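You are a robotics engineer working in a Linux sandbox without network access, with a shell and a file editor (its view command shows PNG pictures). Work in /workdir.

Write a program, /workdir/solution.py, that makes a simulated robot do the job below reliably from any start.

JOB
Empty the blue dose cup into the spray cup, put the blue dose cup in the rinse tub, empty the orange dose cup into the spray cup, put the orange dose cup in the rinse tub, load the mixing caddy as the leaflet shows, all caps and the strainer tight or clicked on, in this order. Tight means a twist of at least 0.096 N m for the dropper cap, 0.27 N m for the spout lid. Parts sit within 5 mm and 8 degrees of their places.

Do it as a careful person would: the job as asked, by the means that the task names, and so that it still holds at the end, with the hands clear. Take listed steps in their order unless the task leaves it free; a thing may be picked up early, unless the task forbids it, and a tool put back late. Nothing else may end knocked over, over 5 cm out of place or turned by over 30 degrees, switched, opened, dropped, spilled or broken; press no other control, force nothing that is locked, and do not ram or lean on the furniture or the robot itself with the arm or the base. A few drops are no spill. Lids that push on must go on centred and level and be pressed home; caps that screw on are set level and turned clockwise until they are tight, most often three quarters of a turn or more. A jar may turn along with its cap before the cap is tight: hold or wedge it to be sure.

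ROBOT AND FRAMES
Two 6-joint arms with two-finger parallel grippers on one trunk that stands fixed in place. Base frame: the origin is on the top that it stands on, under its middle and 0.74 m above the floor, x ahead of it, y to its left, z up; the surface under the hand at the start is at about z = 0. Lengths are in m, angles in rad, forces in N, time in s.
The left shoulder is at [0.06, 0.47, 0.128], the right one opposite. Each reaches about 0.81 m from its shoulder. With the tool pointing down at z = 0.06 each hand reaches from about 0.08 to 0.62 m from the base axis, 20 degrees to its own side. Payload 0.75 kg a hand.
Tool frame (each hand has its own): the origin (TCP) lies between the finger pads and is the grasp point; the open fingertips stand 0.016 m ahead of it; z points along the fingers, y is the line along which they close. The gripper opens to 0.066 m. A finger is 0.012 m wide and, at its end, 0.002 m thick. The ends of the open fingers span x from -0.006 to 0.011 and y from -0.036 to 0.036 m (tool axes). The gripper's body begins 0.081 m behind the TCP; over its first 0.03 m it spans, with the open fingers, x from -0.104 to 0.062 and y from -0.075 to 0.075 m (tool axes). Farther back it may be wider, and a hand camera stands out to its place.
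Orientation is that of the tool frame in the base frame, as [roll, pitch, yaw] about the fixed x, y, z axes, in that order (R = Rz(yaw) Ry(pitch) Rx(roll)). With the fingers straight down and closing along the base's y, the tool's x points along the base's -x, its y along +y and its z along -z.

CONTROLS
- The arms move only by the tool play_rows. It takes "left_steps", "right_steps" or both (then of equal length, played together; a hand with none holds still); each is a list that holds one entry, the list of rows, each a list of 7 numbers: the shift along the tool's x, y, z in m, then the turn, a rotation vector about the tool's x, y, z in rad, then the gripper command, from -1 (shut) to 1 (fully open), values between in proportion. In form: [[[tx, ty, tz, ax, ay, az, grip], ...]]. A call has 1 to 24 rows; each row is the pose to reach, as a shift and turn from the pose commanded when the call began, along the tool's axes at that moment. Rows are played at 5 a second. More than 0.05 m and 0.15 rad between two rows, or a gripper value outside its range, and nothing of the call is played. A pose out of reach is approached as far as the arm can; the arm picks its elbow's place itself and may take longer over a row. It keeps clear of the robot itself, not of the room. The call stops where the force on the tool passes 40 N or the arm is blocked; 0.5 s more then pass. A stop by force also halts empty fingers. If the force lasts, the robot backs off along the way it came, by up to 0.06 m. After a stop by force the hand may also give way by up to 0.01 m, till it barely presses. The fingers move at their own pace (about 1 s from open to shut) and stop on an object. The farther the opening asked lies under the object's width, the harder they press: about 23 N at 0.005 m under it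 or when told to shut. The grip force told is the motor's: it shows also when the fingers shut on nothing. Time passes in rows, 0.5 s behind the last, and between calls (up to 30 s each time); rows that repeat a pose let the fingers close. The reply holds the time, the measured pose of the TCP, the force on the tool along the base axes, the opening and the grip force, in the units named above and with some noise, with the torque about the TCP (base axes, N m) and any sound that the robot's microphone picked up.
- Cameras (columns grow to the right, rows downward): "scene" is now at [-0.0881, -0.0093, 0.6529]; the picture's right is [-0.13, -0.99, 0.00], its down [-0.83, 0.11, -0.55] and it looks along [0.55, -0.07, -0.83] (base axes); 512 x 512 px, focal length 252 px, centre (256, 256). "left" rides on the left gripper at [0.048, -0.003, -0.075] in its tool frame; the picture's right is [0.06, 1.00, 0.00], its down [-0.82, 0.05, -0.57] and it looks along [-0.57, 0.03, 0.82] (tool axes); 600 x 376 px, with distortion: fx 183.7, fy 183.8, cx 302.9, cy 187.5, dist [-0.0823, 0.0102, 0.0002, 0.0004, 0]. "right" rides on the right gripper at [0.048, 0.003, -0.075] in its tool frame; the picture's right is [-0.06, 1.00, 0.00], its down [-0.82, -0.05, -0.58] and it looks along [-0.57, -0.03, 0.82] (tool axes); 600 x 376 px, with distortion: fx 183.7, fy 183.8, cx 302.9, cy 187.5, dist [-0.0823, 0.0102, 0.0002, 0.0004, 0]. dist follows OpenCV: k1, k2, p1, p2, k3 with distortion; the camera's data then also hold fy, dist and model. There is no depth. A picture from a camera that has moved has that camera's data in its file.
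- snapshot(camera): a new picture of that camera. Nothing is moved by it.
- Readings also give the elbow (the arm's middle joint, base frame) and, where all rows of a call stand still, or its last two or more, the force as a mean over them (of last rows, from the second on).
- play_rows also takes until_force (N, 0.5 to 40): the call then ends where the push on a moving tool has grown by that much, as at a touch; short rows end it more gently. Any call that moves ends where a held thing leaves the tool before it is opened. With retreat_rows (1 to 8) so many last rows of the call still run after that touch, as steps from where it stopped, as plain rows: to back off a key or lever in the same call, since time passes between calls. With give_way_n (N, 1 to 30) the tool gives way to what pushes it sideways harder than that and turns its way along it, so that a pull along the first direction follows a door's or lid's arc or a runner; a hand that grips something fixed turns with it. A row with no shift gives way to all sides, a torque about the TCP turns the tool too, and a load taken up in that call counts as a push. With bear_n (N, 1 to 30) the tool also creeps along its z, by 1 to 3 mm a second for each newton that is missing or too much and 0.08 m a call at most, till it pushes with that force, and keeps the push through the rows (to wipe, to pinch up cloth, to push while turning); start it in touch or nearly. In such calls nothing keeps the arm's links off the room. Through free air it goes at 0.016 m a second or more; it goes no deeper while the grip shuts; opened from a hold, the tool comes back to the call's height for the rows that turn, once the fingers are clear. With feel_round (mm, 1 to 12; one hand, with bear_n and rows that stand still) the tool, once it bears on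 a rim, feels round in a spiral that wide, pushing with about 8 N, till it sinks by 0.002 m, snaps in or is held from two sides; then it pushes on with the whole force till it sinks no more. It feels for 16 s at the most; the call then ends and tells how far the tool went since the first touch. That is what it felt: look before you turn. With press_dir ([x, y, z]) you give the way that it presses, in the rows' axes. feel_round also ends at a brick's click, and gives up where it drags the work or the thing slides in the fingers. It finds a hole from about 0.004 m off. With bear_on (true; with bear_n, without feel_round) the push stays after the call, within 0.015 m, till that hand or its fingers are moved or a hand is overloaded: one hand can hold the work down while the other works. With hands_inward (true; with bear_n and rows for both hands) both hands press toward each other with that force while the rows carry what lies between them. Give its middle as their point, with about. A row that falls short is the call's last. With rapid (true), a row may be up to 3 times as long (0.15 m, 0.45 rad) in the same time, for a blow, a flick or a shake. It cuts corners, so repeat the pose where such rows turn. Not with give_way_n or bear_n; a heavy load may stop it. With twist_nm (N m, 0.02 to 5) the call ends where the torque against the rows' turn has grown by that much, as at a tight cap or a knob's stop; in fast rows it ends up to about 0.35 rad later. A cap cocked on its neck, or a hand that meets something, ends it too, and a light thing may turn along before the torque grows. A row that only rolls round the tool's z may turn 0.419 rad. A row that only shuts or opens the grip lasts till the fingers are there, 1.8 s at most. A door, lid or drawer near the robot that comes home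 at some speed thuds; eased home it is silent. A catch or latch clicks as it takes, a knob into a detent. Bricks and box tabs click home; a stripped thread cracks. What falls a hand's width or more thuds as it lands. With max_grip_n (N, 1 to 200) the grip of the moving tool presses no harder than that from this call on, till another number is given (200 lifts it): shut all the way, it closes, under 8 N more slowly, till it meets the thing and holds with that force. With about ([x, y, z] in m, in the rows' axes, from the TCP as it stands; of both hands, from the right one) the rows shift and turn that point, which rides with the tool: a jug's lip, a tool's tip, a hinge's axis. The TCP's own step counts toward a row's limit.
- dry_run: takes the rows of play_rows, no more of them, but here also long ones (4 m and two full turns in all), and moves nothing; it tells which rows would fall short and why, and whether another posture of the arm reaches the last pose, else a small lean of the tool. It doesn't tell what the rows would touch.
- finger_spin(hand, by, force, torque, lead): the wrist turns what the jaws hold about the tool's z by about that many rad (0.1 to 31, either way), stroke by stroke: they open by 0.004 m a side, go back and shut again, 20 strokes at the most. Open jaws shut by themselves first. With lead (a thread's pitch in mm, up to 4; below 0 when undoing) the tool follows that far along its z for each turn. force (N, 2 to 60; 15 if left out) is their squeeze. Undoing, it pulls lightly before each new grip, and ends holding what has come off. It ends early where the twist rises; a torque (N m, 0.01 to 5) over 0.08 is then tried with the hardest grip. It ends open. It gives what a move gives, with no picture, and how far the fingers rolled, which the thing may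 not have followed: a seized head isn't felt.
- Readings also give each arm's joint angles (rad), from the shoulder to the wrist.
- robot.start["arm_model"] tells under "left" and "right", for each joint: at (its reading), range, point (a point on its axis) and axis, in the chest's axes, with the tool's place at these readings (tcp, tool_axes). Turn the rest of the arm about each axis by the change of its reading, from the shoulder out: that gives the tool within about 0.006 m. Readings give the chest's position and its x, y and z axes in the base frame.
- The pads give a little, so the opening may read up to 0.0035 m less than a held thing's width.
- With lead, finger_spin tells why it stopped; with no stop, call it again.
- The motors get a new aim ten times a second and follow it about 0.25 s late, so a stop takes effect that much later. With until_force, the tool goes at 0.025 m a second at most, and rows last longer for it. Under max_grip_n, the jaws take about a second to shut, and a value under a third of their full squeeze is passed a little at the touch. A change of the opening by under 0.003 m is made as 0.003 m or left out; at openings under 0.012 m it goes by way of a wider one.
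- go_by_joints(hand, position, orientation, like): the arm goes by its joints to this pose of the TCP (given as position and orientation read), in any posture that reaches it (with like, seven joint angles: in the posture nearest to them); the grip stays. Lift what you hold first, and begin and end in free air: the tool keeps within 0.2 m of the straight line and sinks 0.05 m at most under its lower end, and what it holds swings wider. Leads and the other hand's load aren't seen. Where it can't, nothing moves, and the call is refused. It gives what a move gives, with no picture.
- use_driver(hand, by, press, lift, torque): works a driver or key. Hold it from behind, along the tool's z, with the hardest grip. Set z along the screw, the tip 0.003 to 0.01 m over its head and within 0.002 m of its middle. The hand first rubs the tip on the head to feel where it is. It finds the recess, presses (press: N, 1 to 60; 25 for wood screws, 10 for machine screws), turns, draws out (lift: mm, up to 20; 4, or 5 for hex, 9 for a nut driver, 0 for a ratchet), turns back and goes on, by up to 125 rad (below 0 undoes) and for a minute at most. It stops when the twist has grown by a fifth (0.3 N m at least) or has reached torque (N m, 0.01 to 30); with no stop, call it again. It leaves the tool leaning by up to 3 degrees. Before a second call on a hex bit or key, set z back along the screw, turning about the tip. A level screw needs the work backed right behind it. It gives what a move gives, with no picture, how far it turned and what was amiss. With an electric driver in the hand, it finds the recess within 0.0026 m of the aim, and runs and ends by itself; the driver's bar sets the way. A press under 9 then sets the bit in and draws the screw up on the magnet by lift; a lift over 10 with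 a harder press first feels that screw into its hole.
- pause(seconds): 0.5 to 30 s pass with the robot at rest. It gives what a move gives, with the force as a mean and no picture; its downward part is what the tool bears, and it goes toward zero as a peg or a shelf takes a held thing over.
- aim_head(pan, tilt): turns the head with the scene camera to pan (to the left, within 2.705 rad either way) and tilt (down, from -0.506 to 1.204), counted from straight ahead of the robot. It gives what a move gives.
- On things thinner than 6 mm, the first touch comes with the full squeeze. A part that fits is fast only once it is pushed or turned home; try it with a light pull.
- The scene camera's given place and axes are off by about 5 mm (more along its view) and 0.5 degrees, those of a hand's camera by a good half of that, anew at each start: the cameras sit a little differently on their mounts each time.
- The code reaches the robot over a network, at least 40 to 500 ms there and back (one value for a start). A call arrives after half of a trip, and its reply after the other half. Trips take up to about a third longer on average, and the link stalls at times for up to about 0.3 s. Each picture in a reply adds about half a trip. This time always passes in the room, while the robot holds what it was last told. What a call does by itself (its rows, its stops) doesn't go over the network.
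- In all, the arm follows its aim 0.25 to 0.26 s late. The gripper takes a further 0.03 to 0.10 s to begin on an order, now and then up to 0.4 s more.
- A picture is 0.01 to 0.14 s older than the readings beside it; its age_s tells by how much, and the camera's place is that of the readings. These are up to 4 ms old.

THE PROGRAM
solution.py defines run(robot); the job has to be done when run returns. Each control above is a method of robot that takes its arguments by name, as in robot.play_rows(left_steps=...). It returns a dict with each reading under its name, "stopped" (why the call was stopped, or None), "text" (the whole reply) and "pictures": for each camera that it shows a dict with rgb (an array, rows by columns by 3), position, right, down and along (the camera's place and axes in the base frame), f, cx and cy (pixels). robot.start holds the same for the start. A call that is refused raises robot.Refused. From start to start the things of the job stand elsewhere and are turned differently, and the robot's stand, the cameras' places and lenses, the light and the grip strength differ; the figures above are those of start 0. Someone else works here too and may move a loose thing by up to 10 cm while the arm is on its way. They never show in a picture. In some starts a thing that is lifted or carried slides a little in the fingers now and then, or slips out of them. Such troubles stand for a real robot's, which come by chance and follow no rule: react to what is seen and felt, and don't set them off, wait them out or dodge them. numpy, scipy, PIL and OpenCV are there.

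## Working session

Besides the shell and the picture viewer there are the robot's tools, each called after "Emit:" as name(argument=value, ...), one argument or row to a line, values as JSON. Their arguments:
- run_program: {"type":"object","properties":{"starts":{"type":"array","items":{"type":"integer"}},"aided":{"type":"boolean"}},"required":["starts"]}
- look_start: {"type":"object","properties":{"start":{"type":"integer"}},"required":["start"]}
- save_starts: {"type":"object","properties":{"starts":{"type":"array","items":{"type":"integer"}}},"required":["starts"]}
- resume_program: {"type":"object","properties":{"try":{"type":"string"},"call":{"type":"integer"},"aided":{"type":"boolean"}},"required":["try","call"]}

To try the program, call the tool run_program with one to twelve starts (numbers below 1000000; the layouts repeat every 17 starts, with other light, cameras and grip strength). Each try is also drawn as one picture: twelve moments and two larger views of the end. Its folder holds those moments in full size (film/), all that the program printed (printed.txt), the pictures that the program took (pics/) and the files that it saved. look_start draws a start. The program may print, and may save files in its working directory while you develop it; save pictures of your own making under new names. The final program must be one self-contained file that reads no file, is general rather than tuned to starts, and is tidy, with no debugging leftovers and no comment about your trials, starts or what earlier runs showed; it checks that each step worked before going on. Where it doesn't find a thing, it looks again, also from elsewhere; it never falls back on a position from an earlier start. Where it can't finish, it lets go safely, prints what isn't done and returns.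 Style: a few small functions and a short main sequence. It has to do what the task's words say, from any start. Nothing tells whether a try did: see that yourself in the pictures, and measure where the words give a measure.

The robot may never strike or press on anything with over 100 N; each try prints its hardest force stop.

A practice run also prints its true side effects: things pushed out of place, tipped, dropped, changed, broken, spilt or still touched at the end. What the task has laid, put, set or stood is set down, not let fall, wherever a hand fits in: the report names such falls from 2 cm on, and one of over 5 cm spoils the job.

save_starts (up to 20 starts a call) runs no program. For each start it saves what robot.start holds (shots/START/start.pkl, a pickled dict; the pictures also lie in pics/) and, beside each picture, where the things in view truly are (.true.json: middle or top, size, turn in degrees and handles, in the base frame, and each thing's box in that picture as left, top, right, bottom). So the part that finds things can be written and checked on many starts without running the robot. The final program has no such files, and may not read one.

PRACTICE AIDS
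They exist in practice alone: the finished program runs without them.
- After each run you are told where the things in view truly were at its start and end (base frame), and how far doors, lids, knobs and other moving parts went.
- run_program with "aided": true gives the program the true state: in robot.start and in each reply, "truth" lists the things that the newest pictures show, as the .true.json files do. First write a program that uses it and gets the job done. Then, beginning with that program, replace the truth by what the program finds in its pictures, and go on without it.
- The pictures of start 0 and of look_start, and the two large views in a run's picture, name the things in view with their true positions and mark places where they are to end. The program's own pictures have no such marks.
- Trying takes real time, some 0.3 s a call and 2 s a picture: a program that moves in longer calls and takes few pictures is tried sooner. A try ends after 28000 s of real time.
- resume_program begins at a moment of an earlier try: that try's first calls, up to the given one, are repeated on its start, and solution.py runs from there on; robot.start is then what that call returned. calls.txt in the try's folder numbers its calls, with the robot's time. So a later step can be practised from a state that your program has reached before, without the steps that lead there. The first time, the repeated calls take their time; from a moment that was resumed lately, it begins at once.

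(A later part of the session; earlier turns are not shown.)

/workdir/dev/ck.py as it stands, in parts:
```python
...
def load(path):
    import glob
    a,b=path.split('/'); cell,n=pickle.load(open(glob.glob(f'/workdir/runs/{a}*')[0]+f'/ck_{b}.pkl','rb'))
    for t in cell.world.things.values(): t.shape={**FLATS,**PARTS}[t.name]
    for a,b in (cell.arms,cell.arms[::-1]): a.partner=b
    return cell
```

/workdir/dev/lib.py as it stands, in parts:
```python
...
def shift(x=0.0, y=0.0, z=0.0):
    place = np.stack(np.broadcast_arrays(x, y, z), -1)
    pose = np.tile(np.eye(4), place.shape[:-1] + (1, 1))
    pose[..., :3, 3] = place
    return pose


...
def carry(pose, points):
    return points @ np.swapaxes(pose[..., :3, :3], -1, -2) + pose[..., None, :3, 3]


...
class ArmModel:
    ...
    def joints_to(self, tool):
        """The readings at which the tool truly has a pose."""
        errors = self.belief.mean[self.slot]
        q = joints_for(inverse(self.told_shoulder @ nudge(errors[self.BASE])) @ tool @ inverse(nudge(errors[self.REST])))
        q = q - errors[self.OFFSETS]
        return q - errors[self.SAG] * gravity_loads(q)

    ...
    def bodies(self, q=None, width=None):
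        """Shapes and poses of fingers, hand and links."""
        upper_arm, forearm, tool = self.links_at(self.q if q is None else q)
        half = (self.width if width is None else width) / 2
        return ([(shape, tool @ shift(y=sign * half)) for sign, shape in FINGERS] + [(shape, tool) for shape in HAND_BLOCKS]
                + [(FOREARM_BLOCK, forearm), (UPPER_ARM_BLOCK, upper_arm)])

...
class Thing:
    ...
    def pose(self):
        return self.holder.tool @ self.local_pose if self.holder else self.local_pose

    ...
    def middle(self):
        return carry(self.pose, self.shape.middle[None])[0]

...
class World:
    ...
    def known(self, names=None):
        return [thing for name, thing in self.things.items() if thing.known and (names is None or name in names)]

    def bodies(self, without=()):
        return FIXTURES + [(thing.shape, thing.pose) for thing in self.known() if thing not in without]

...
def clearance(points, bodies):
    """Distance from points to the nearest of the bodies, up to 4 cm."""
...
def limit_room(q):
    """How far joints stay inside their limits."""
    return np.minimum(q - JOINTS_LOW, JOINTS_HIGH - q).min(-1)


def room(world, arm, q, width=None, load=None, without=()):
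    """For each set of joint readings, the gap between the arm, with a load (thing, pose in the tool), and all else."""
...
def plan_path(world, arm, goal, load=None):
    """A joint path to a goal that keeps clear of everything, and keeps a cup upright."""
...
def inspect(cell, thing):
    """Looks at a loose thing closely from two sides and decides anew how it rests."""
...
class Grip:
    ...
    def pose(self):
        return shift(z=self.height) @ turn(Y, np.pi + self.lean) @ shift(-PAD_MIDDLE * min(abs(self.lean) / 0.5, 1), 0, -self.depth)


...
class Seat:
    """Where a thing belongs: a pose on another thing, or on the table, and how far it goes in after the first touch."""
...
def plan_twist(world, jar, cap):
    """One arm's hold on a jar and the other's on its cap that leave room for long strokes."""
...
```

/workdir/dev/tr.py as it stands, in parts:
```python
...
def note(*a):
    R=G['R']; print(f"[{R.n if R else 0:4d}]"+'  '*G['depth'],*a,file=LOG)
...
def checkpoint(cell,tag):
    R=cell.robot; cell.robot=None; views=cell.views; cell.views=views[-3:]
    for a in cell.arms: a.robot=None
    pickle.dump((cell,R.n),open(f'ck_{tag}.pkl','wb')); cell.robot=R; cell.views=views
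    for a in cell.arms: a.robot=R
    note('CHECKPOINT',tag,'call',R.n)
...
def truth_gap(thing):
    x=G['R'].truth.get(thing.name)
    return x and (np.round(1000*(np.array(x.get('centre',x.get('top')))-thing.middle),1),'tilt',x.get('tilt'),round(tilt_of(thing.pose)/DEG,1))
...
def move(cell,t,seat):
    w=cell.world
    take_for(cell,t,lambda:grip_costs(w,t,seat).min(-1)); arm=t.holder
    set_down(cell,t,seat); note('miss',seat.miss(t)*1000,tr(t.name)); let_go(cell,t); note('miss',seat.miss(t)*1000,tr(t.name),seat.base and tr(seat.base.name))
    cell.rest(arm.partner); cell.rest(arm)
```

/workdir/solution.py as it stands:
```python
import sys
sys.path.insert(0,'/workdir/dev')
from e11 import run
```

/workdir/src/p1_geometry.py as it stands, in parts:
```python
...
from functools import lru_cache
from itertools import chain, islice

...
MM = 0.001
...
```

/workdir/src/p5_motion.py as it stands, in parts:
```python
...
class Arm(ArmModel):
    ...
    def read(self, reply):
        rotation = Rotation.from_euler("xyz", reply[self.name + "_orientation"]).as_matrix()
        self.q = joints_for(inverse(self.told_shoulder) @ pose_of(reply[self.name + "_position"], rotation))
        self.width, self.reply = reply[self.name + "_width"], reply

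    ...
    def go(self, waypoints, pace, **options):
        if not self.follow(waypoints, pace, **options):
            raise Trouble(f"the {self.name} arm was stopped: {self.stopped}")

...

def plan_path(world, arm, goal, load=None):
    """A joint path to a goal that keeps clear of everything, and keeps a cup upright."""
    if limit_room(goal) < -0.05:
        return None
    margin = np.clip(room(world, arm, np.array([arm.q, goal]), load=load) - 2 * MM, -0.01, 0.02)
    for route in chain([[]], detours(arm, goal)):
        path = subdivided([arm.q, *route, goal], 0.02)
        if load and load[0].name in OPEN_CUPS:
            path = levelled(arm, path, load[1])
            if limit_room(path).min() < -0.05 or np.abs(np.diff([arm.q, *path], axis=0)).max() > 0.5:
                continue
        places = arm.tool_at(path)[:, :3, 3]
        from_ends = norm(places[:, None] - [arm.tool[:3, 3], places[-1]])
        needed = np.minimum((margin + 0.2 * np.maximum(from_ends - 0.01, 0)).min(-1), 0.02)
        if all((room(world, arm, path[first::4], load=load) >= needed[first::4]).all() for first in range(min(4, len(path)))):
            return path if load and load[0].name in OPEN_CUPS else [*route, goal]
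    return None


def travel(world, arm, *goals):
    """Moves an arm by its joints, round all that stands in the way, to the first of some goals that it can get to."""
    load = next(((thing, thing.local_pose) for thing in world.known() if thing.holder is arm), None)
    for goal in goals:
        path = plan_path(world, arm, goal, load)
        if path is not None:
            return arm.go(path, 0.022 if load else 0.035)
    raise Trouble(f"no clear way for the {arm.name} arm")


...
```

```bash
cd /workdir; cat src/p7_handling.py src/p8_closing.py
```

```text
# ---------------------------------------------------------------- choosing grips and places

PAD_MIDDLE = 2.5 * MM
AZIMUTHS = turn(Z, np.arange(0, 360, 10) * DEG)


@dataclass
class Grip:
    """Fingers across a round thing: the held point of its axis lies at a depth ahead of the TCP, the tool leans on the axis."""
    height: float
    depth: float
    lean: float
    width: float
    force: float
    cost: float
    opening: float

    @property
    def pose(self):
        return shift(z=self.height) @ turn(Y, np.pi + self.lean) @ shift(-PAD_MIDDLE * min(abs(self.lean) / 0.5, 1), 0, -self.depth)


def grips(name, height, depth, leans, force=200, cost=0.0, slack=18):
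    """Grips at a height and depth in mm, the first lean being the best; the camera is on top where the lean is positive."""
    shape = PARTS[name]
    width = 2 * np.interp(height * MM, shape.z, shape.r)
    opening = min(width + slack * MM, OPENING)
    return [Grip(height * MM, depth * MM, lean * DEG, width, force, cost + abs(lean - leans[0]) / 40, opening) for lean in leans]


def cap_grips(name, height):
    return (grips(name, height - 8, 8, (0, 12, -12)) + grips(name, height - 6.5, 10, (30, -30, 45, -45, 60, -60), cost=1)
            + grips(name, height / 2, 10, (135, -135), cost=1))


def bottle_grips(name, height, waist):
    return grips(name, height - 8, 8, (0, 15, -15, 30, -30)) + grips(name, waist, 2, (50, -50, 65, -65, 40, -40), cost=1.5)


GRIPS = {
    "reducer": bottle_grips("reducer", 148, 92), "gloss": bottle_grips("gloss", 118, 72), "paint": bottle_grips("paint", 97, 58),
    **{name: cap_grips(name, 19) for name in ("orange cap", "blue cap", "black cap")},
    "dust cap": cap_grips("dust cap", 28),
    "spout lid": grips("spout lid", 28, 11, (0, 12, -12, 25, -25)),
    "spray cup": grips("spray cup", 68, 4, (0, 15, -15, 30, -30, 45, -45), force=14),
    "strainer": grips("strainer", 18.5, 12, (45, -45, 55, -55, 35, -35, 0, 135, -135)),
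    **{name: grips(name, 29, 6, (40, 30, -40, -30, -55, 15, 0), force=7) for name in DOSE_CUPS},
}


@dataclass
class Seat:
    """Where a thing belongs: a pose on another thing, or on the table, and how far it goes in after the first touch."""
    base: Thing
    offset: np.ndarray
    depth: float = 0.0

    @property
    def pose(self):
        return self.base.pose @ self.offset if self.base else self.offset

    def moved(self, step):
        return Seat(self.base, self.offset @ step, self.depth)

    def miss(self, thing):
        """Where a thing's foot is, seen from the seat."""
        return (inverse(self.pose) @ thing.pose)[:3, 3]


def posture_cost(q):
    """Low where the joints are far from their limits and the wrist is not wound up; endless beyond the limits."""
    spare = limit_room(q)
    return np.where(spare > 0, 0.25 * q[..., 3] ** 2 + 0.06 * q[..., 5] ** 2 + 2 * np.maximum(0.45 - spare, 0), np.inf)


def tightness_cost(gaps):
    return np.where(gaps > 0.5 * MM, 0.4 / np.maximum(gaps / MM, 0.5) ** 0.5, np.inf)


def holding_costs(world, arm, thing, seat, hold, opening):
    """For each azimuth of a hold, how awkward it is to have a thing on a seat, to back off from it and to lift it."""
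    tools = seat.pose @ AZIMUTHS @ hold
    q = arm.joints_to(np.array([tools, tools @ shift(z=-0.05), shift(z=0.02 + seat.depth) @ tools]))
    costs = posture_cost(q[0]) + np.where(limit_room(q[1:]).min(0) > -0.05, 0, np.inf)
    lever = norm(seat.pose[:2, 2] * (hold[2, 3] - thing.shape.height / 2))
    costs += np.where((tilt_of(tools) > 100 * DEG) & (lever < 0.04), 8 * tools[:, 2, 1] ** 2, np.inf)
    fine = np.isfinite(costs)
    if fine.any():
        costs[fine] += tightness_cost((room(world, arm, q[:, fine], opening, without=[thing]) - [[0], [4 * MM], [2 * MM]]).min(0))
    return costs


def grip_costs(world, thing, seat):
    """How awkward it is to hold a thing on a seat, for each arm, grip and azimuth."""
    return np.array([[holding_costs(world, arm, thing, seat, grip.pose, grip.opening) + grip.cost / 2
                      for grip in GRIPS[thing.name]] for arm in world.arms])


@dataclass
class Hold:
    """An arm with a grip at one azimuth of a thing, or at several in the order of a clockwise turn."""
    arm: Arm
    grip: Grip
    poses: np.ndarray


def choose_hold(world, thing, later_costs):
    """The best hold on a thing where it is, given what each arm and grip will cost later on; None if there is none."""
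    costs = grip_costs(world, thing, Seat(None, thing.pose)) + later_costs[..., None]
    if np.isfinite(costs.min()):
        arm, number, azimuth = np.unravel_index(costs.argmin(), costs.shape)
        grip = GRIPS[thing.name][number]
        return Hold(world.arms[arm], grip, AZIMUTHS[azimuth] @ grip.pose)
    return None


def free_seats(world, thing, near):
    """Resting poses on the bare table and the boards, with room around them, those near a place first."""
    spots = grid(np.arange(0.13, 0.45, 0.02), np.arange(-0.34, 0.35, 0.02), [0])
    floors = world.floor_under(spots[:, None] + (thing.shape.radius + 0.012) * circle(12))
    spots = spots[(np.ptp(floors, axis=1) == 0) & (floors[:, 0] < 0.01)]
    gaps = clearance(spots[:, None] + UP * 0.025 + thing.shape.radius * circle(12), [
        body for body in world.bodies([thing]) if body[0].height > 0.01]).min(1)
    spots = spots[np.argsort(norm(spots[:, :2] - near) - 6 * gaps)[:np.sum(gaps > 0.015)]]
    for _ in range(6):
        if len(spots):
            yield Seat(None, world.resting(thing, spots[:1], False)[0])
            spots = spots[norm(spots - spots[0]) > 0.06]


def stopover(world, thing, final_costs):
    """A seat to which a thing can be brought, and from which it can be gripped so as to go on, with the hold to get it there."""
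    seats = list(free_seats(world, thing, (0.27, np.clip(thing.middle[Y], -0.1, 0.1))))
    if tilt_of(thing.pose) > 135 * DEG:
        seats = [Seat(None, world.resting(thing, np.array([[*seat.pose[:2, 3], heading]]), True)[0])
                 for seat in seats[:3] for heading in np.arange(0, 360, 90) * DEG]
    first_costs = grip_costs(world, thing, Seat(None, thing.pose)).min(-1)
    costs = [grip_costs(world, thing, seat).min(-1) for seat in seats]
    totals = [(first_costs + cost).min() + min((cost + final_costs).min(), 50) for cost in costs]
    if not np.isfinite(min(totals, default=np.inf)):
        raise Trouble(f"neither hand can take the {thing.name} anywhere")
    return seats[np.argmin(totals)], choose_hold(world, thing, costs[np.argmin(totals)])


def turned_seat(world, arm, thing, seat):
    """The seat, spun about its axis so that the arm gets the held thing there best."""
    hold = inverse(thing.local_pose)
    costs = holding_costs(world, arm, thing, seat, hold, arm.grip.opening)
    if not np.isfinite(costs.min()):
        raise Trouble(f"the {arm.name} arm cannot bring the {thing.name} to its place")
    return seat.moved(AZIMUTHS[np.argmin(costs + 0.15 * effort(arm.q, arm.joints_to(seat.pose @ AZIMUTHS @ hold)))])


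# ---------------------------------------------------------------- picking and placing

def confirm(cell, arm, thing, *around):
    """Looks from where the hand is and makes sure that a thing, and others if in view, are where they were believed to be."""
    before, shares = thing.middle, cell.look(arm, thing, *around)
    for seen in (thing, *around):
        if shares.get(seen, seen is not thing) < FOUND_SHARE or norm(thing.middle - before) > 0.015:
            raise Trouble(f"the {seen.name} is not where it was")


def approach(cell, thing, hold):
    """Brings the open fingers round a thing, looking on the way."""
    arm = hold.arm
    arm.opening = hold.grip.opening
    travel(cell.world, arm, arm.joints_to(thing.pose @ hold.poses @ shift(z=-0.05)))
    confirm(cell, arm, thing)
    arm.settle(thing.pose @ hold.poses @ shift(z=-0.02 - (hold.grip.depth < 5 * MM) * 0.01), 1.5 * MM)
    confirm(cell, arm, thing)
    arm.settle(thing.pose @ hold.poses, 0.8 * MM)


def squeeze(arm, thing, grip):
    arm.set_fingers(0, grip.force)
    if not -6 * MM < arm.width - grip.width < 3 * MM:
        raise Trouble(f"the fingers did not get the {thing.name}")


def pick(cell, thing, hold):
    """Grips a thing, which centres it between the fingers, and lifts it."""
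    arm, grip = hold.arm, hold.grip
    approach(cell, thing, hold)
    local = inverse(arm.tool) @ thing.pose
    squeeze(arm, thing, grip)
    point = carry(local, UP[None] * grip.height)[0] * (1, 0, 1)
    centred = along(point, local[:3, 2] * (1, 0, 1), local[:3, 0]) @ shift(z=-grip.height)
    thing.put(arm.tool @ centred, np.array([1.5 * MM, 0.5 * MM, 1.5 * MM, 1.5 * DEG, 3 * DEG, 1.5 * DEG]), arm)
    arm.grip = grip
    arm.glide(shift(z=0.02) @ arm.tool)
    confirm(cell, arm, thing)


def tool_for(thing, seat, height):
    """The tool's pose at which the held thing is at a height over its seat."""
    return shift(z=height) @ seat.pose @ inverse(thing.local_pose)


def lower(thing, seat):
    """Lowers a held thing step by step; false if it meets something before it is on its seat."""
    arm = thing.holder
    arm.settle(tool_for(thing, seat, seat.depth + 2.5 * MM), 0.6 * MM if seat.depth else 1.5 * MM, thing.local_pose[:3, 3])
    for height in [*np.arange(seat.depth - 5 * MM, MM, -9 * MM), -2 * MM]:
        arm.glide(tool_for(thing, seat, height), 0.004, free=False)
        if (thing.pose[2, 3] - seat.pose[2, 3]) > max(height, 0) + 3 * MM:
            return False
    return True


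def set_down(cell, thing, seat):
    """Carries a held thing over a seat, lines it up, with the other hand's camera if it has to fit, and lowers it."""
    world, arm, helper, postures = cell.world, thing.holder, thing.holder.partner, []
    seat, around = turned_seat(world, arm, thing, seat), [seat.base] if seat.base else []
    travel(world, arm, arm.joints_to(tool_for(thing, seat, seat.depth + 0.02)))
    for attempt in range(7):
        confirm(cell, arm, thing, *around)
        if seat.depth:
            arm.settle(tool_for(thing, seat, seat.depth + 6 * MM), MM, thing.local_pose[:3, 3])
            if attempt < 2:
                with suppress(Trouble):
                    cell.aim(helper, seat.pose[:3, 3] + UP * seat.depth, 0.07 + thing.shape.reach, postures)
                    postures.append(helper.q)
            cell.look(helper if postures else arm)
        arrived = lower(thing, seat.moved(shift(*(attempt > 1) * MM * circle(5)[attempt % 5])))
        for base in around:
            world.jostle(base)
        if arrived:
            return seat
        arm.glide(tool_for(thing, seat, seat.depth + 6 * MM))
    raise Trouble(f"the {thing.name} does not go onto its place")


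def back_off(arm, opening):
    """Takes the strain out of the arm, opens the fingers and draws them away."""
    arm.follow([arm.q], free=False)
    arm.set_fingers(opening)
    arm.glide(arm.tool @ shift(z=-0.04), 0.01)


def let_go(cell, thing):
    arm, pose = thing.holder, thing.pose
    thing.put(pose, spread(1.5 * MM, 1.5 * MM, 2 * DEG, 2 * DEG))
    back_off(arm, arm.grip.opening)
    confirm(cell, arm, thing)


def take_for(cell, thing, later_costs):
    """Gets a thing into a hand, with a grip that suits what is to come; sets it down and grips anew if need be."""
    for _ in range(3):
        hold = choose_hold(cell.world, thing, later_costs())
        if hold:
            return pick(cell, thing, hold)
        seat, hold = stopover(cell.world, thing, later_costs())
        pick(cell, thing, hold)
        set_down(cell, thing, seat)
        let_go(cell, thing)
        cell.rest(hold.arm)
    raise Trouble(f"no grip on the {thing.name} suits")


# ---------------------------------------------------------------- pouring

POUR_TILTS = np.arange(0, 126, 12.5) * DEG


def pouring_tools(dose, cup, hold, heading, side):
    """The tool's poses as a dose cup tips, toward a heading and over a side of its rim, into the cup's mouth."""
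    mouth = carry(cup.pose, UP[None] * cup.shape.height)[0]
    heights = 14 * MM + 36 * MM * np.maximum(np.cos(POUR_TILTS), 0) ** 2
    lips = (shift(*mouth) @ turn(Z, heading))[..., None, :, :] @ shift(-6 * MM, 0, heights) @ turn(Y, POUR_TILTS)
    return lips @ (shift(-dose.shape.radius, 0, -dose.shape.height) @ turn(Z, side) @ hold)[..., None, :, :]


def plan_pour(world, arm, dose, cup, hold, width):
    """The cost, heading and side of the best pour with a hold; the liquid runs out between the fingers."""
    closing = np.arctan2(hold[1, 1], hold[0, 1])
    heading, side = grid(np.arange(0, 360, 15) * DEG, np.array([60, 90, 120, -60, -90, -120]) * DEG - closing).T
    q = arm.joints_to(pouring_tools(dose, cup, hold, heading, side))
    costs = posture_cost(q).max(-1) + np.where(np.abs(np.diff(q, axis=1)).max((1, 2)) < 0.6, 0, np.inf) + np.cos(side + closing) ** 2
    for best in np.argsort(costs)[:min(np.isfinite(costs).sum(), 20)]:
        if room(world, arm, q[best], width, (dose, inverse(hold))).min() > 4 * MM:
            return costs[best], heading[best], side[best]
    return np.inf, None, None


def pouring_costs(world, dose, cup):
    return np.array([[plan_pour(world, arm, dose, cup, grip.pose, grip.width)[0] for grip in GRIPS[dose.name]] for arm in world.arms])


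def pour(cell, dose, cup):
    """Tips a held dose cup over the cup, looking while it is still too upright to run, and lets it drain."""
    world, arm = cell.world, dose.holder
    cost, *way = plan_pour(world, arm, dose, cup, inverse(dose.local_pose), arm.width)
    if not np.isfinite(cost):
        raise Trouble(f"the {dose.name} cannot be tipped over the {cup.name}")

    def path():
        return arm.joints_to(pouring_tools(dose, cup, inverse(dose.local_pose), *way))

    travel(world, arm, arm.joints_to(shift(z=0.012) @ arm.tool_at(path()[0])))
    confirm(cell, arm, dose, cup)
    arm.go(path()[:4], 0.015)
    confirm(cell, arm, dose, cup)
    arm.settle(arm.tool_at(path()[3]), 2 * MM)
    arm.go(path()[4:], 0.008)
    cell.robot.pause(seconds=5)
    world.belief.loosen(cup.slot[6:], (4 * MM) ** 2)
    confirm(cell, arm, dose)
    tilt = tilt_of(dose.pose)
    arm.go(path()[::-1], 0.02)
    if tilt < 105 * DEG:
        raise Trouble(f"the {dose.name} did not tip far enough")


# ---------------------------------------------------------------- screwing and clicking

@dataclass
class Thread:
    """How far a cap overlaps its jar when set on and when tight, the twist to reach, and how far it may have to turn."""
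    loose: float
    tight: float
    torque: float
    longest_turn: float = 1200 * DEG


THREADS = {**{name: Thread(10.5 * MM, 14.5 * MM, 0.125) for name in ("orange cap", "blue cap", "black cap")},
           "spout lid": Thread(7 * MM, 10 * MM, 0.36)}


def side_grips(name, heights):
    return [grip for height in heights for grip in grips(name, height, 8, (60, 50, 70, 80, -60, -70, -80, -90))]


def twist_grips(name, height, depth):
    return (grips(name, height, depth, (0, 10, -10, 20, -20, 30, -30), slack=10)
            + grips(name, height + 1, 10, (45, -45, 55, -55), cost=1, slack=10))


SIDE_GRIPS = {"reducer": side_grips("reducer", (55, 80, 105)), "gloss": side_grips("gloss", (45, 62, 80)),
              "paint": side_grips("paint", (38, 48, 60)), "spray cup": side_grips("spray cup", (38, 47, 56))}
TWIST_GRIPS = {**{name: twist_grips(name, 12, 8) for name in ("orange cap", "blue cap", "black cap")},
               "spout lid": twist_grips("spout lid", 7, 9)}


def longest_run(fine):
    """The longest row of fine azimuths, clockwise."""
    runs = np.split(np.arange(2 * len(fine)), np.nonzero(~np.tile(fine, 2))[0])
    return max((run[fine[run % len(fine)]] for run in runs), key=len)[::-1] % len(fine)


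def twist_choices(world, arm, jar, cap):
    """For each grip on a cap: joint readings at all azimuths, which of them are possible, and the arm's surface there."""
    for grip in TWIST_GRIPS[cap.name]:
        q = arm.joints_to(cap.pose @ AZIMUTHS @ grip.pose)
        fine = limit_room(q) > 0
        if fine.sum() > 2:
            fine[fine] = room(world, arm, q[fine], grip.opening, without=[jar, cap]) > 1.5 * MM
            yield grip, fine, np.concatenate([carry(pose, shape.skin) for shape, pose in arm.bodies(q, grip.opening)[:-1]], -2)


def side_holds(world, arm, jar, cap):
    """The least awkward ways to hold a jar by its side, a few for each grip."""
    for grip in SIDE_GRIPS[jar.name]:
        tools = jar.pose @ AZIMUTHS @ grip.pose
        q = arm.joints_to(np.array([tools, tools @ shift(z=-0.04)]))
        fine = np.nonzero((limit_room(q) > 0).all(0))[0]
        if len(fine):
            fine = fine[room(world, arm, q[:, fine], grip.opening, without=[jar, cap]).min(0) > 1.5 * MM]
        for azimuth in fine[np.argsort(posture_cost(q[0, fine]))][:5:2]:
            yield Hold(arm, grip, AZIMUTHS[azimuth] @ grip.pose), q[0, azimuth]


def plan_twist(world, jar, cap):
    """One arm's hold on a jar and the other's on its cap that leave room for long strokes."""
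    best = (-np.inf, None, None)
    for twister, holder in (world.arms, world.arms[::-1]):
        choices = list(twist_choices(world, twister, jar, cap))
        for hold, q in side_holds(world, holder, jar, cap):
            bodies = holder.bodies(q, hold.grip.width)[:-1]
            for grip, fine, skin in choices:
                costs = grip.cost + posture_cost(q) / 2
                if 2 * np.log(np.clip(len(longest_run(fine)), 1, 16)) - costs <= best[0]:
                    continue
                gaps = np.zeros(len(fine))
                gaps[fine] = clearance(skin[fine], bodies).min(-1)
                for margin, bonus in ((25 * MM, 0), (15 * MM, -0.7), (7 * MM, -2)):
                    run = longest_run(gaps > margin)[:16]
                    score = 2 * np.log(len(run)) - costs + bonus if len(run) > 2 else -np.inf
                    if score > best[0]:
                        best = score, hold, Hold(twister, grip, AZIMUTHS[run] @ grip.pose)
    return best


def entry_pose(world, cap, twist):
    """The azimuth of a twisting hold at which the hand has most room to come and go."""
    q = twist.arm.joints_to(cap.pose @ twist.poses[:, None] @ shift(z=[-0.02, -0.05]))
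    gaps = np.where(limit_room(q) > -0.05, room(world, twist.arm, q, twist.grip.opening, without=[cap]), -1).min(-1)
    return int(np.argmax(gaps - 0.2 * MM * np.abs(np.linspace(-1, 1, len(gaps)))))


def stroke(cell, cap, twist, start):
    """Turns the open hand back from an azimuth, grips the cap and turns it; gives the twist that the wrist bore at the end."""
    arm, grip = twist.arm, twist.grip
    arm.go(arm.joints_to(cap.pose @ twist.poses[start::-1]), 0.03)
    arm.settle(cap.pose @ twist.poses[0], 1.5 * MM)
    squeeze(arm, cap, grip)
    arm.go(arm.joints_to(cap.pose @ twist.poses[1:]), 0.025, free=False)
    torque = (arm.command - arm.q)[5] * STIFFNESS[5] / np.cos(grip.lean)
    arm.follow([arm.q], free=False)
    arm.set_fingers(grip.opening)
    return torque


def screw_on(cell, jar, cap):
    """Holds a jar with one hand and turns the cap on it with the other until it is tight."""
    world, thread = cell.world, THREADS[cap.name]
    _, hold, twist = plan_twist(world, jar, cap)
    if not hold:
        raise Trouble(f"there is no room for both hands at the {jar.name}")
    approach(cell, jar, hold)
    squeeze(hold.arm, jar, hold.grip)
    entry = start = entry_pose(world, cap, twist)
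    world.jostle(jar)
    world.jostle(cap)
    approach(cell, cap, Hold(twist.arm, twist.grip, twist.poses[entry]))
    torques, stroke_angle = [0, 0], (len(twist.poses) - 1) * 10 * DEG
    while min(torques[-2:]) < thread.torque and len(torques) * stroke_angle < thread.longest_turn:
        torques.append(stroke(cell, cap, twist, start))
        start = len(twist.poses) - 1
        world.jostle(jar)
        world.jostle(cap)
        confirm(cell, twist.arm, cap)
    twist.arm.go(twist.arm.joints_to(cap.pose @ twist.poses[entry:][::-1]), 0.03)
    back_off(twist.arm, twist.grip.opening)
    cell.rest(twist.arm)
    back_off(hold.arm, hold.grip.opening)
    cell.rest(hold.arm)
    if min(torques[-2:]) < thread.torque:
        raise Trouble(f"the {cap.name} does not get tight")
```

```bash
cd /workdir/dev; cat tr.py ck.py e11.py e10.py e8.py; cat build.py
```

```text
# dev: tracing, checkpoints
from dv import *
import os,traceback,functools
LOG=open('out.txt','a',buffering=1) if os.path.basename(os.getcwd())!='dev' else sys.stdout
G={'R':None,'cell':None,'depth':0,'npic':0}
def note(*a):
    R=G['R']; print(f"[{R.n if R else 0:4d}]"+'  '*G['depth'],*a,file=LOG)
class Rec:
    def __init__(s,robot,n=0):
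        s.r=robot; s.n=n; s.log=[('start',{},robot.start)]; s.start=robot.start; s.Refused=robot.Refused; s.truth={}; s.last=robot.start
    def __getattr__(s,n):
        def f(**k):
            r=getattr(s.r,n)(**k); s.n+=1; s.last=r
            s.log.append((n,k,{a:b for a,b in r.items() if a!='pictures'}))
            if r.get('stopped'): note('STOPPED',r['stopped'])
            t=r.get('text','')
            for line in t.split('\n'):
                if not line.startswith(('clock','left_','right_','chest','head','taken','right joints','left joints')) and line.strip(): note('TEXT',line[:200])
            for x in r.get('truth') or []:
                if isinstance(x,dict) and 'name' in x:
                    try: s.truth[truth_name(x)]=x
                    except Exception: pass
            return r
        return f
    def save(s): pickle.dump(s.log,open('log.pkl','wb'))
def short(x):
    if isinstance(x,(Thing,ArmModel,Head)): return x.name
    if isinstance(x,Grip): return f'grip(h{x.height*1000:.0f},l{x.lean/DEG:.0f})'
    if isinstance(x,Seat): return f'seat({short(x.base)},{x.pose[:3,3].round(3)})'
    if isinstance(x,(float,np.floating)): return f'{x:.4g}'
    if isinstance(x,np.ndarray): return str(x.round(3)) if x.size<=6 else ('P'+str(x[:3,3].round(3)) if x.shape==(4,4) else '..')
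    if isinstance(x,(Cell,World)): return ''
    if isinstance(x,(tuple,list)): return '('+','.join(short(y) for y in x[:6])+')'
    if isinstance(x,(str,int,bool,type(None))): return str(x)
    return type(x).__name__
def wrap(owner,name,result=False):
    f=getattr(owner,name)
    @functools.wraps(f)
    def g(*a,**k):
        note(name,*[short(x) for x in a],*[f'{p}={short(x)}' for p,x in k.items()]); G['depth']+=1
        try: r=f(*a,**k)
        except Trouble as e:
            if not getattr(e,'told',0): note('TROUBLE',e); e.told=1
            raise
        finally: G['depth']-=1
        if result: note(' ->',short(r))
        return r
    setattr(owner,name,g)
    if owner is lib: globals()[name]=g
_look=Cell.look
def look(self,camera,*focus,vague=False):
    w=self.world; before={t:t.local_pose for t in w.known()}; tool0=camera.tool if camera is not w.head else None
    sh=_look(self,camera,*focus,vague=vague); v=self.views[-1]; G['npic']+=1; n=G['R'].n
    mv={t:gap(p,t.local_pose) for t,p in before.items()}
    note('look',camera.name,'' if tool0 is None else 'dtool '+str((gap(tool0,camera.tool)[:3]*1000).round(1)),' '.join(f"{t.name[:3]+t.name[-6:-4].strip()}:{100*x:.0f}"+(f"({norm(mv[t][:3])*1000:.1f},{norm(mv[t][3:])/DEG:.1f})" if norm(mv[t][:3])>.001 or norm(mv[t][3:])>DEG else '') for t,x in sh.items() if x<.5 and t.name!='leaflet' or t in focus or t.holder or norm(mv[t][:3])>.001 or norm(mv[t][3:])>DEG))
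    if G.get('ov',True):
        os.makedirs('ov',exist_ok=True); cv2.imwrite(f'ov/{n:04d}_{camera.name}.jpg',overlay(w,v,2)[...,::-1],[1,88])
    return sh
Cell.look=look
_settle=Arm.settle
def settle(self,tool,*a,**k):
    n=G['R'].n; r=_settle(self,tool,*a,**k); g=gap(tool,self.tool); note('settle',self.name,'calls',G['R'].n-n,'err',(g[:3]*1000).round(1),(g[3:]*1000).round(0)); return r
Arm.settle=settle
_sf=Arm.set_fingers
def sf(self,*a,**k):
    t=self.tool; r=_sf(self,*a,**k); note('fingers',self.name,short(a),'->',self.width,self.reply[self.name+'_finger_force'],'moved',(gap(t,self.tool)[:3]*1000).round(1)); return r
Arm.set_fingers=sf
def checkpoint(cell,tag):
    R=cell.robot; cell.robot=None; views=cell.views; cell.views=views[-3:]
    for a in cell.arms: a.robot=None
    pickle.dump((cell,R.n),open(f'ck_{tag}.pkl','wb')); cell.robot=R; cell.views=views
    for a in cell.arms: a.robot=R
    note('CHECKPOINT',tag,'call',R.n)
def begin(robot,ck=None):
    if ck:
        cell,n=pickle.load(open(ck if ck.startswith('/') else '/workdir/runs/'+ck,'rb')); R=Rec(robot,n); cell.robot=R
        for a in cell.arms:
            q=a.q; a.robot=R; a.learned=np.clip(a.learned,-.003,.003) if 'old' in G else a.learned
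            if a.name+'_position' in robot.start: a.read(robot.start)
            if norm(q-a.q)>.03: print('RESUME MISMATCH',a.name,q-a.q); G['R']=R; a.take_command()
        for a,b in (cell.arms,cell.arms[::-1]): a.partner=b
        for t in cell.world.things.values(): t.shape={**FLATS,**PARTS}[t.name]
        G['R']=R
    else:
        R=G['R']=Rec(robot); cell=Cell(R)
    G['cell']=cell
    return cell
def guarded(f):
    def run(robot):
        t0=time.time()
        try: f(robot)
        except Exception: s=traceback.format_exc(); note(s); print(s[-600:])
        finally:
            G['R'].save(); print('real',round(time.time()-t0),'cpu',round(time.process_time()),'calls',G['R'].n)
    return run
def truth_gap(thing):
    x=G['R'].truth.get(thing.name)
    return x and (np.round(1000*(np.array(x.get('centre',x.get('top')))-thing.middle),1),'tilt',x.get('tilt'),round(tilt_of(thing.pose)/DEG,1))
for n in('pick','inspect','survey','set_down','let_go','stopover','take_for'): wrap(lib,n,n.startswith('plan'))

_follow=Arm.follow
def follow(self,waypoints,*a,**k):
    q0=self.q; le=self.learned.copy(); r=_follow(self,waypoints,*a,**k)
    if r and k.get('free',True) and k.get('push') is None:
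        held=[t.name for t in G['cell'].world.known() if t.holder is self] if G['cell'] else []
        pickle.dump((self.name,q0,np.array(waypoints),self.q,le,held),open('moves.pkl','ab'))
    return r
Arm.follow=follow
def tr(n): x=G['R'].truth.get(n); return x and (x['centre'],x['yaw'],x['tilt'],x.get('foot_top_z'))
for n in('screw_on','approach','lower'): wrap(lib,n,n=='lower')
_stroke=lib.stroke
def stroke(cell,cap,twist,start):
    r=_stroke(cell,cap,twist,start); a=twist.arm; jar=G.get('jar'); 
    note('stroke',len(twist.poses),short(twist.grip),'torque',round(r,3),'cap z',(cap.pose[2,3]*1000).round(1),tr(cap.name),jar and tr(jar)); return r
lib.stroke=stroke
def hole(w,n):
    x,y,r,f=HOLES[n]; return Seat(w['caddy'],shift(x,y,f),.032-f)
def move(cell,t,seat):
    w=cell.world
    take_for(cell,t,lambda:grip_costs(w,t,seat).min(-1)); arm=t.holder
    set_down(cell,t,seat); note('miss',seat.miss(t)*1000,tr(t.name)); let_go(cell,t); note('miss',seat.miss(t)*1000,tr(t.name),seat.base and tr(seat.base.name))
    cell.rest(arm.partner); cell.rest(arm)
from dv import *
def load(path):
    import glob
    a,b=path.split('/'); cell,n=pickle.load(open(glob.glob(f'/workdir/runs/{a}*')[0]+f'/ck_{b}.pkl','rb'))
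    for t in cell.world.things.values(): t.shape={**FLATS,**PARTS}[t.name]
    for a,b in (cell.arms,cell.arms[::-1]): a.partner=b
    return cell
from tr import *
def press(cell,part):
    w=cell.world; top=part.pose@shift(z=part.shape.height)
    best=(np.inf,)
    for arm in cell.arms:
        for lean in(0,10,-10,20,-20):
            hold=shift(z=part.shape.height)@turn(Y,np.pi+lean*DEG)@shift(-.0035,0,-.016)
            c=holding_costs(w,arm,part,Seat(None,part.pose),hold,0)+abs(lean)/10
            if c.min()<best[0]: best=c.min(),arm,AZIMUTHS[c.argmin()]@hold,lean
    _,arm,hold,lean=best; note('press',arm.name,lean)
    arm.opening=0; travel(w,arm,arm.joints_to(shift(z=.03)@part.pose@hold)); cell.look(arm)
    arm.settle(shift(z=.003)@part.pose@hold,.001); cell.look(arm); T=part.pose@hold
    def st(tag):
        cell.picture(w.head); note(tag,(1000*(arm.tool[:3,3]-T[:3,3])).round(1),arm.reply[arm.name+'_contact_force'],tr(part.name),tr('spout lid'))
    arm.glide(shift(z=-.002)@T,.004,free=False); st('touch')
    for F in(4,8,12,16,20,24,28,32):
        ok=arm.follow([arm.joints_to(shift(z=arm.tool[2,3]-T[2,3]-.002)@T)],.004,push=-UP*F); st(f'F{F}')
        if not ok: break
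    arm.glide(shift(z=.03)@T,.01); part.loosen(spread(.001,.004,.01,0)); cell.look(arm); note('rel',(inverse(w['spout lid'].pose)@part.pose)[:3,3]*1000); cell.rest(arm)
@guarded
def run(robot):
    cell=begin(robot,'028_start0/ck_cup.pkl'); w=cell.world
    G['jar']='spray cup'; cup,lid=w['spray cup'],w['spout lid']
    inspect(cell,lid); note(truth_gap(lid)); move(cell,lid,Seat(cup,shift(z=.082-.005),.005)); checkpoint(cell,'lid_set')
    screw_on(cell,cup,lid); checkpoint(cell,'lid')
    move(cell,w['strainer'],Seat(lid,shift(z=.034-.007),.007)); checkpoint(cell,'strainer_set')
    press(cell,w['strainer']); checkpoint(cell,'strainer')
    move(cell,w['dust cap'],Seat(lid,shift(z=.029),.014)); checkpoint(cell,'dust_set')
    press(cell,w['dust cap']); checkpoint(cell,'dust')
from tr import *
@guarded
def run(robot):
    cell=begin(robot,'026_start0/ck_paint_set.pkl'); w=cell.world
    G['jar']='spray cup'; cup,lid=w['spray cup'],w['spout lid']
    move(cell,cup,hole(w,'spray cup')); checkpoint(cell,'cup')
    move(cell,lid,Seat(cup,shift(z=.082-.005),.005)); checkpoint(cell,'lid_set')
    screw_on(cell,cup,lid); checkpoint(cell,'lid')
from tr import *
@guarded
def run(robot):
    G['old']=1
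    cell=begin(robot,'008_start0/ck_survey.pkl'); w=cell.world
    cup=w['spray cup']
    for n,x in zip(DOSE_CUPS,(.035,-.035)):
        d=w[n]; seat=Seat(w['rinse tub'],shift(x,0,.004))
        take_for(cell,d,lambda:pouring_costs(w,d,cup)+grip_costs(w,d,seat).min(-1)); arm=d.holder; note(d.local_pose.round(4),tr(n))
        checkpoint(cell,'held'+n[0])
        c,h,sd=plan_pour(w,arm,d,cup,inverse(d.local_pose),arm.width); note('pour',c,h,sd)
        T=lambda:pouring_tools(d,cup,inverse(d.local_pose),h,sd)
        travel(w,arm,arm.joints_to(shift(z=.01)@T()[0])); confirm(cell,arm,d,cup)
        he=arm; note('level',w.belief.mean[cup.slot[6]],truth_gap(d),truth_gap(cup))
        arm.settle(T()[0],.002); q=arm.joints_to(T())
        for i in range(1,13,2):
            arm.follow(q[i:i+2],.015); cell.look(he); note('tilt',tilt_of(d.pose)/DEG,(gap(T()[i+1],arm.tool)*1000).round(0),'level',w.belief.mean[cup.slot[6]],G['R'].truth.get(n),G['R'].truth.get('spray cup'))
        cell.robot.pause(seconds=2); cell.look(w.head); cell.look(arm)
        arm.follow(q[::-1]); cell.look(arm)
        checkpoint(cell,'poured'+n[0])
        set_down(cell,d,seat); let_go(cell,d); note(truth_gap(d))
    cell.rest(arm)
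    checkpoint(cell,'end')
"""python3 build.py -> /workdir/dev/lib.py (all parts concatenated); `final` also writes solution.py"""
import glob,sys
src=''.join(open(f).read() for f in sorted(glob.glob('/workdir/src/p*.py')))
open('/workdir/dev/lib.py','w').write(src)
if 'final' in sys.argv: open('/workdir/solution.py','w').write(src)
```

View /workdir/start0/pics/000_scene.png

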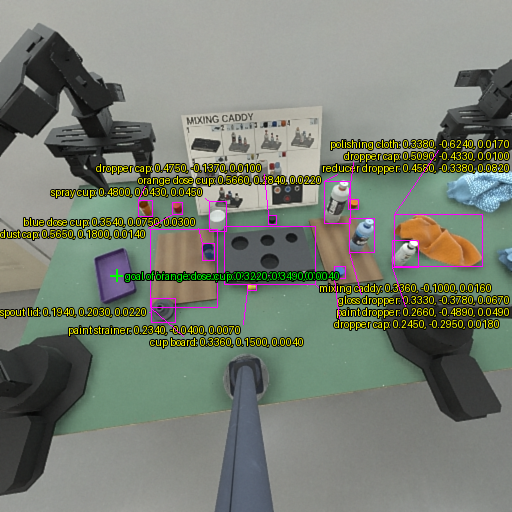

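```bash
cd /workdir/dev; export OMP_NUM_THREADS=1; python3 build.py; tail -20 ../runs/029_start0/out.txt; cat > d1.py <<'EOF'
from ck import *
cell=load('029/lid_set'); w=cell.world; cup,lid=w['spray cup'],w['spout lid']
t=time.time(); s,hold,tw=plan_twist(w,cup,lid); print(s,hold.arm.name,hold.grip,len(tw.poses),tw.grip,time.time()-t)
arm=hold.arm
for d in (0,.02,.03,.04,.05,.06):
    q=arm.joints_to(cup.pose@hold.poses@shift(z=-d)); print(d,q.round(2),limit_room(q).round(3),room(w,arm,q,hold.grip.opening).round(4))
print(arm.q,arm.partner.q)
q=arm.joints_to(cup.pose@hold.poses@shift(z=-.05))
print(plan_path(w,arm,q))
EOF
python3 d1.py
```

```text
         ~^^^^^^^
  File "/workdir/dev/e11.py", line 25, in run
    screw_on(cell,cup,lid); checkpoint(cell,'lid')
    ~~~~~~~~^^^^^^^^^^^^^^
  File "/workdir/dev/tr.py", line 41, in g
    try: r=f(*a,**k)
           ~^^^^^^^^
  File "/workdir/dev/lib.py", line 1659, in screw_on
    approach(cell, jar, hold)
    ~~~~~~~~^^^^^^^^^^^^^^^^^
  File "/workdir/dev/tr.py", line 41, in g
    try: r=f(*a,**k)
           ~^^^^^^^^
  File "/workdir/dev/lib.py", line 1406, in approach
    travel(cell.world, arm, arm.joints_to(thing.pose @ hold.poses @ shift(z=-0.05)))
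    ~~~~~~^^^^^^^^^^^^^^^^^^^^^^^^^^^^^^^^^^^^^^^^^^^^^^^^^^^^^^^^^^^^^^^^^^^^^^^^^^
  File "/workdir/dev/lib.py", line 1129, in travel
    raise Trouble(f"no clear way for the {arm.name} arm")
lib.Trouble: no clear way for the left arm

1.12958348755862 left Grip(height=0.038, depth=0.008, lean=-1.2217304763960306, width=np.float64(0.052000000000000005), force=200, cost=3.25, opening=0.066) 7 Grip(height=0.007, depth=0.009000000000000001, lean=-0.17453292519943295, width=np.float64(0.0598), force=200, cost=0.25, opening=0.066) 3.12654185295105
0 [-1.47  0.82  1.33  1.5   1.01 -2.06] 0.347 0.0039
0.02 [-1.5   0.79  1.38  1.49  1.03 -2.08] 0.385 0.0082
0.03 [-1.52  0.77  1.4   1.48  1.05 -2.08] 0.403 0.012
0.04 [-1.54  0.75  1.43  1.48  1.06 -2.09] 0.42 0.0175
0.05 [-1.55  0.73  1.44  1.47  1.08 -2.09] 0.437 0.0171
0.06 [-1.57  0.72  1.46  1.46  1.09 -2.1 ] 0.453 0.0091
[-0.0061 -0.4564  1.6608  0.002   1.8953 -0.007 ] [ 0.0026 -0.447   1.6513  0.0039  1.8993 -0.0017]
None
```

```bash
cd /workdir/dev; export OMP_NUM_THREADS=1; cat >> d1.py <<'EOF'
def why(arm,q,width=None):
    out=[]
    for i,(shape,pose) in enumerate(arm.bodies(q,width)[:-1]):
        p=carry(pose,shape.skin)
        for name,b in [(t.name,(t.shape,t.pose)) for t in w.known()]+[('fix%d'%k,f) for k,f in enumerate(FIXTURES)]+[('partner%d'%k,f) for k,f in enumerate(arm.partner.bodies())]:
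            out.append((round(1000*clearance(p,[b]).min(),1),i,name))
        out.append((round(1000*p[:,2].min(),1),i,'table'))
    return sorted(out)[:4]
for d in (0,.04,.05,.06,.08,.1):
    T=cup.pose@hold.poses@shift(z=-d); print(d,T[:3,3].round(3),T[:3,2].round(2),why(arm,arm.joints_to(T)))
for h in (0.01,.02,.04,.06,.08,.1,.15):
    T=shift(z=h)@cup.pose@hold.poses@shift(z=-.05); print(h,why(arm,arm.joints_to(T)))
for t in w.known(): print(t.name,t.middle.round(3))
EOF
python3 d1.py | tail -32
```

```text
[-0.0061 -0.4564  1.6608  0.002   1.8953 -0.007 ] [ 0.0026 -0.447   1.6513  0.0039  1.8993 -0.0017]
None
0 [ 0.293 -0.097  0.052] [ 0.88 -0.32 -0.34] [(np.float64(-6.8), 0, 'spray cup'), (np.float64(-6.8), 2, 'spray cup'), (np.float64(4.0), 2, 'caddy'), (np.float64(5.2), 0, 'caddy')]
0.04 [ 0.258 -0.084  0.065] [ 0.88 -0.32 -0.34] [(np.float64(8.0), 0, 'spray cup'), (np.float64(8.0), 2, 'spray cup'), (np.float64(17.8), 2, 'caddy'), (np.float64(18.1), 0, 'caddy')]
0.05 [ 0.249 -0.081  0.069] [ 0.88 -0.32 -0.34] [(np.float64(16.0), 0, 'spray cup'), (np.float64(16.0), 2, 'spray cup'), (np.float64(21.1), 0, 'spout lid'), (np.float64(21.3), 2, 'caddy')]
0.06 [ 0.24  -0.078  0.072] [ 0.88 -0.32 -0.34] [(np.float64(14.1), 10, 'fix3'), (np.float64(14.8), 9, 'fix3'), (np.float64(24.5), 2, 'spray cup'), (np.float64(24.7), 2, 'caddy')]
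0.08 [ 0.222 -0.072  0.079] [ 0.88 -0.32 -0.34] [(np.float64(-2.0), 10, 'fix3'), (np.float64(3.6), 9, 'fix3'), (np.float64(31.6), 2, 'caddy'), (np.float64(31.9), 0, 'caddy')]
0.1 [ 0.205 -0.065  0.086] [ 0.88 -0.32 -0.34] [(np.float64(-18.0), 10, 'fix3'), (np.float64(-11.0), 9, 'fix3'), (np.float64(38.8), 0, 'caddy'), (np.float64(40.0), 0, 'black cap')]
0.01 [(np.float64(14.1), 0, 'spout lid'), (np.float64(14.5), 2, 'spout lid'), (np.float64(16.0), 0, 'spray cup'), (np.float64(16.0), 2, 'spray cup')]
0.02 [(np.float64(11.8), 0, 'spout lid'), (np.float64(12.3), 2, 'spout lid'), (np.float64(16.0), 2, 'spray cup'), (np.float64(16.3), 0, 'spray cup')]
0.04 [(np.float64(14.7), 0, 'spout lid'), (np.float64(14.9), 2, 'spout lid'), (np.float64(19.9), 2, 'spray cup'), (np.float64(20.1), 0, 'spray cup')]
0.06 [(np.float64(22.9), 2, 'spout lid'), (np.float64(23.1), 0, 'spout lid'), (np.float64(30.3), 2, 'spray cup'), (np.float64(30.5), 0, 'spray cup')]
0.08 [(np.float64(38.5), 10, 'fix3'), (np.float64(38.7), 9, 'fix3'), (np.float64(38.9), 0, 'spout lid'), (np.float64(39.3), 2, 'spout lid')]
0.1 [(np.float64(40.0), 0, 'black cap'), (np.float64(40.0), 0, 'blue cap'), (np.float64(40.0), 0, 'blue dose cup'), (np.float64(40.0), 0, 'bottle board')]
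0.15 [(np.float64(40.0), 0, 'black cap'), (np.float64(40.0), 0, 'blue cap'), (np.float64(40.0), 0, 'blue dose cup'), (np.float64(40.0), 0, 'bottle board')]
caddy [ 0.337 -0.097  0.016]
cup board [0.339 0.153 0.004]
bottle board [ 0.338 -0.338  0.004]
rinse tub [0.325 0.354 0.011]
leaflet [ 0.65  -0.098  0.133]
reducer [ 0.461 -0.337  0.082]
gloss [ 0.336 -0.378  0.067]
paint [ 0.268 -0.491  0.049]
spray cup [ 0.299 -0.099  0.049]
blue dose cup [0.357 0.078 0.03 ]
orange dose cup [0.571 0.289 0.022]
spout lid [ 0.299 -0.099  0.101]
orange cap [ 0.513 -0.432  0.009]
blue cap [ 0.247 -0.294  0.017]
black cap [ 0.478 -0.135  0.009]
dust cap [0.569 0.184 0.014]
strainer [ 0.236 -0.036  0.008]
```

```bash
cd /workdir/dev; export OMP_NUM_THREADS=1; python3 - <<'EOF'
p='../src/p5_motion.py'; s=open(p).read()
s=s.replace('''def plan_path(world, arm, goal, load=None):
    """A joint path to a goal that keeps clear of everything, and keeps a cup upright."""
    if limit_room(goal) < -0.05:
        return None
    margin = np.clip(room(world, arm, np.array([arm.q, goal]), load=load) - 2 * MM, -0.01, 0.02)''','''def plan_path(world, arm, goal, load, wanted):
    """A joint path to a goal that keeps a cup upright and, but for its ends, keeps a wanted gap to everything."""
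    if limit_room(goal) < -0.05:
        return None
    margin = np.maximum(room(world, arm, np.array([arm.q, goal]), load=load) - 2 * MM, -0.01)''')
s=s.replace("np.maximum(from_ends - 0.01, 0)).min(-1), 0.02)","np.maximum(from_ends - 0.01, 0)).min(-1), wanted)")
s=s.replace('''    for goal in goals:
        path = plan_path(world, arm, goal, load)
        if path is not None:
            return arm.go(path, 0.022 if load else 0.035)
''','''    for wanted, goal in product((0.02, 0.007), goals):
        path = plan_path(world, arm, goal, load, wanted)
        if path is not None:
            return arm.go(path, 0.022 if load or wanted < 0.02 else 0.035)
''')
open(p,'w').write(s)
p='../src/p1_geometry.py'; s=open(p).read()
s=s.replace("from itertools import chain, islice","from itertools import chain, islice, product")
open(p,'w').write(s)
s=open('e11.py').read()
s=s.replace("'028_start0/ck_cup.pkl'","'029_start0/ck_lid_set.pkl'").replace("    inspect(cell,lid); note(truth_gap(lid)); move(cell,lid,Seat(cup,shift(z=.082-.005),.005)); checkpoint(cell,'lid_set')\n","")
open('e11.py','w').write(s)
EOF
python3 build.py; sed -i 's/print(plan_path(w,arm,q))/t=time.time(); print(plan_path(w,arm,q,None,.02),time.time()-t); print(plan_path(w,arm,q,None,.007),time.time()-t)/' d1.py; python3 d1.py | sed -n 9,11p; cat ../solution.py; ls ../runs | tail -3
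```

```text
None 2.4326493740081787
[array([-1.5533,  0.6453,  1.4288,  1.4143,  1.0886, -1.9775]), array([-1.5541,  0.7332,  1.4449,  1.469 ,  1.0753, -2.0946])] 2.646548271179199
0 [ 0.293 -0.097  0.052] [ 0.88 -0.32 -0.34] [(np.float64(-6.8), 0, 'spray cup'), (np.float64(-6.8), 2, 'spray cup'), (np.float64(4.0), 2, 'caddy'), (np.float64(5.2), 0, 'caddy')]
import sys
sys.path.insert(0,'/workdir/dev')
from e11 import run
027_start0
028_start0
029_start0
```

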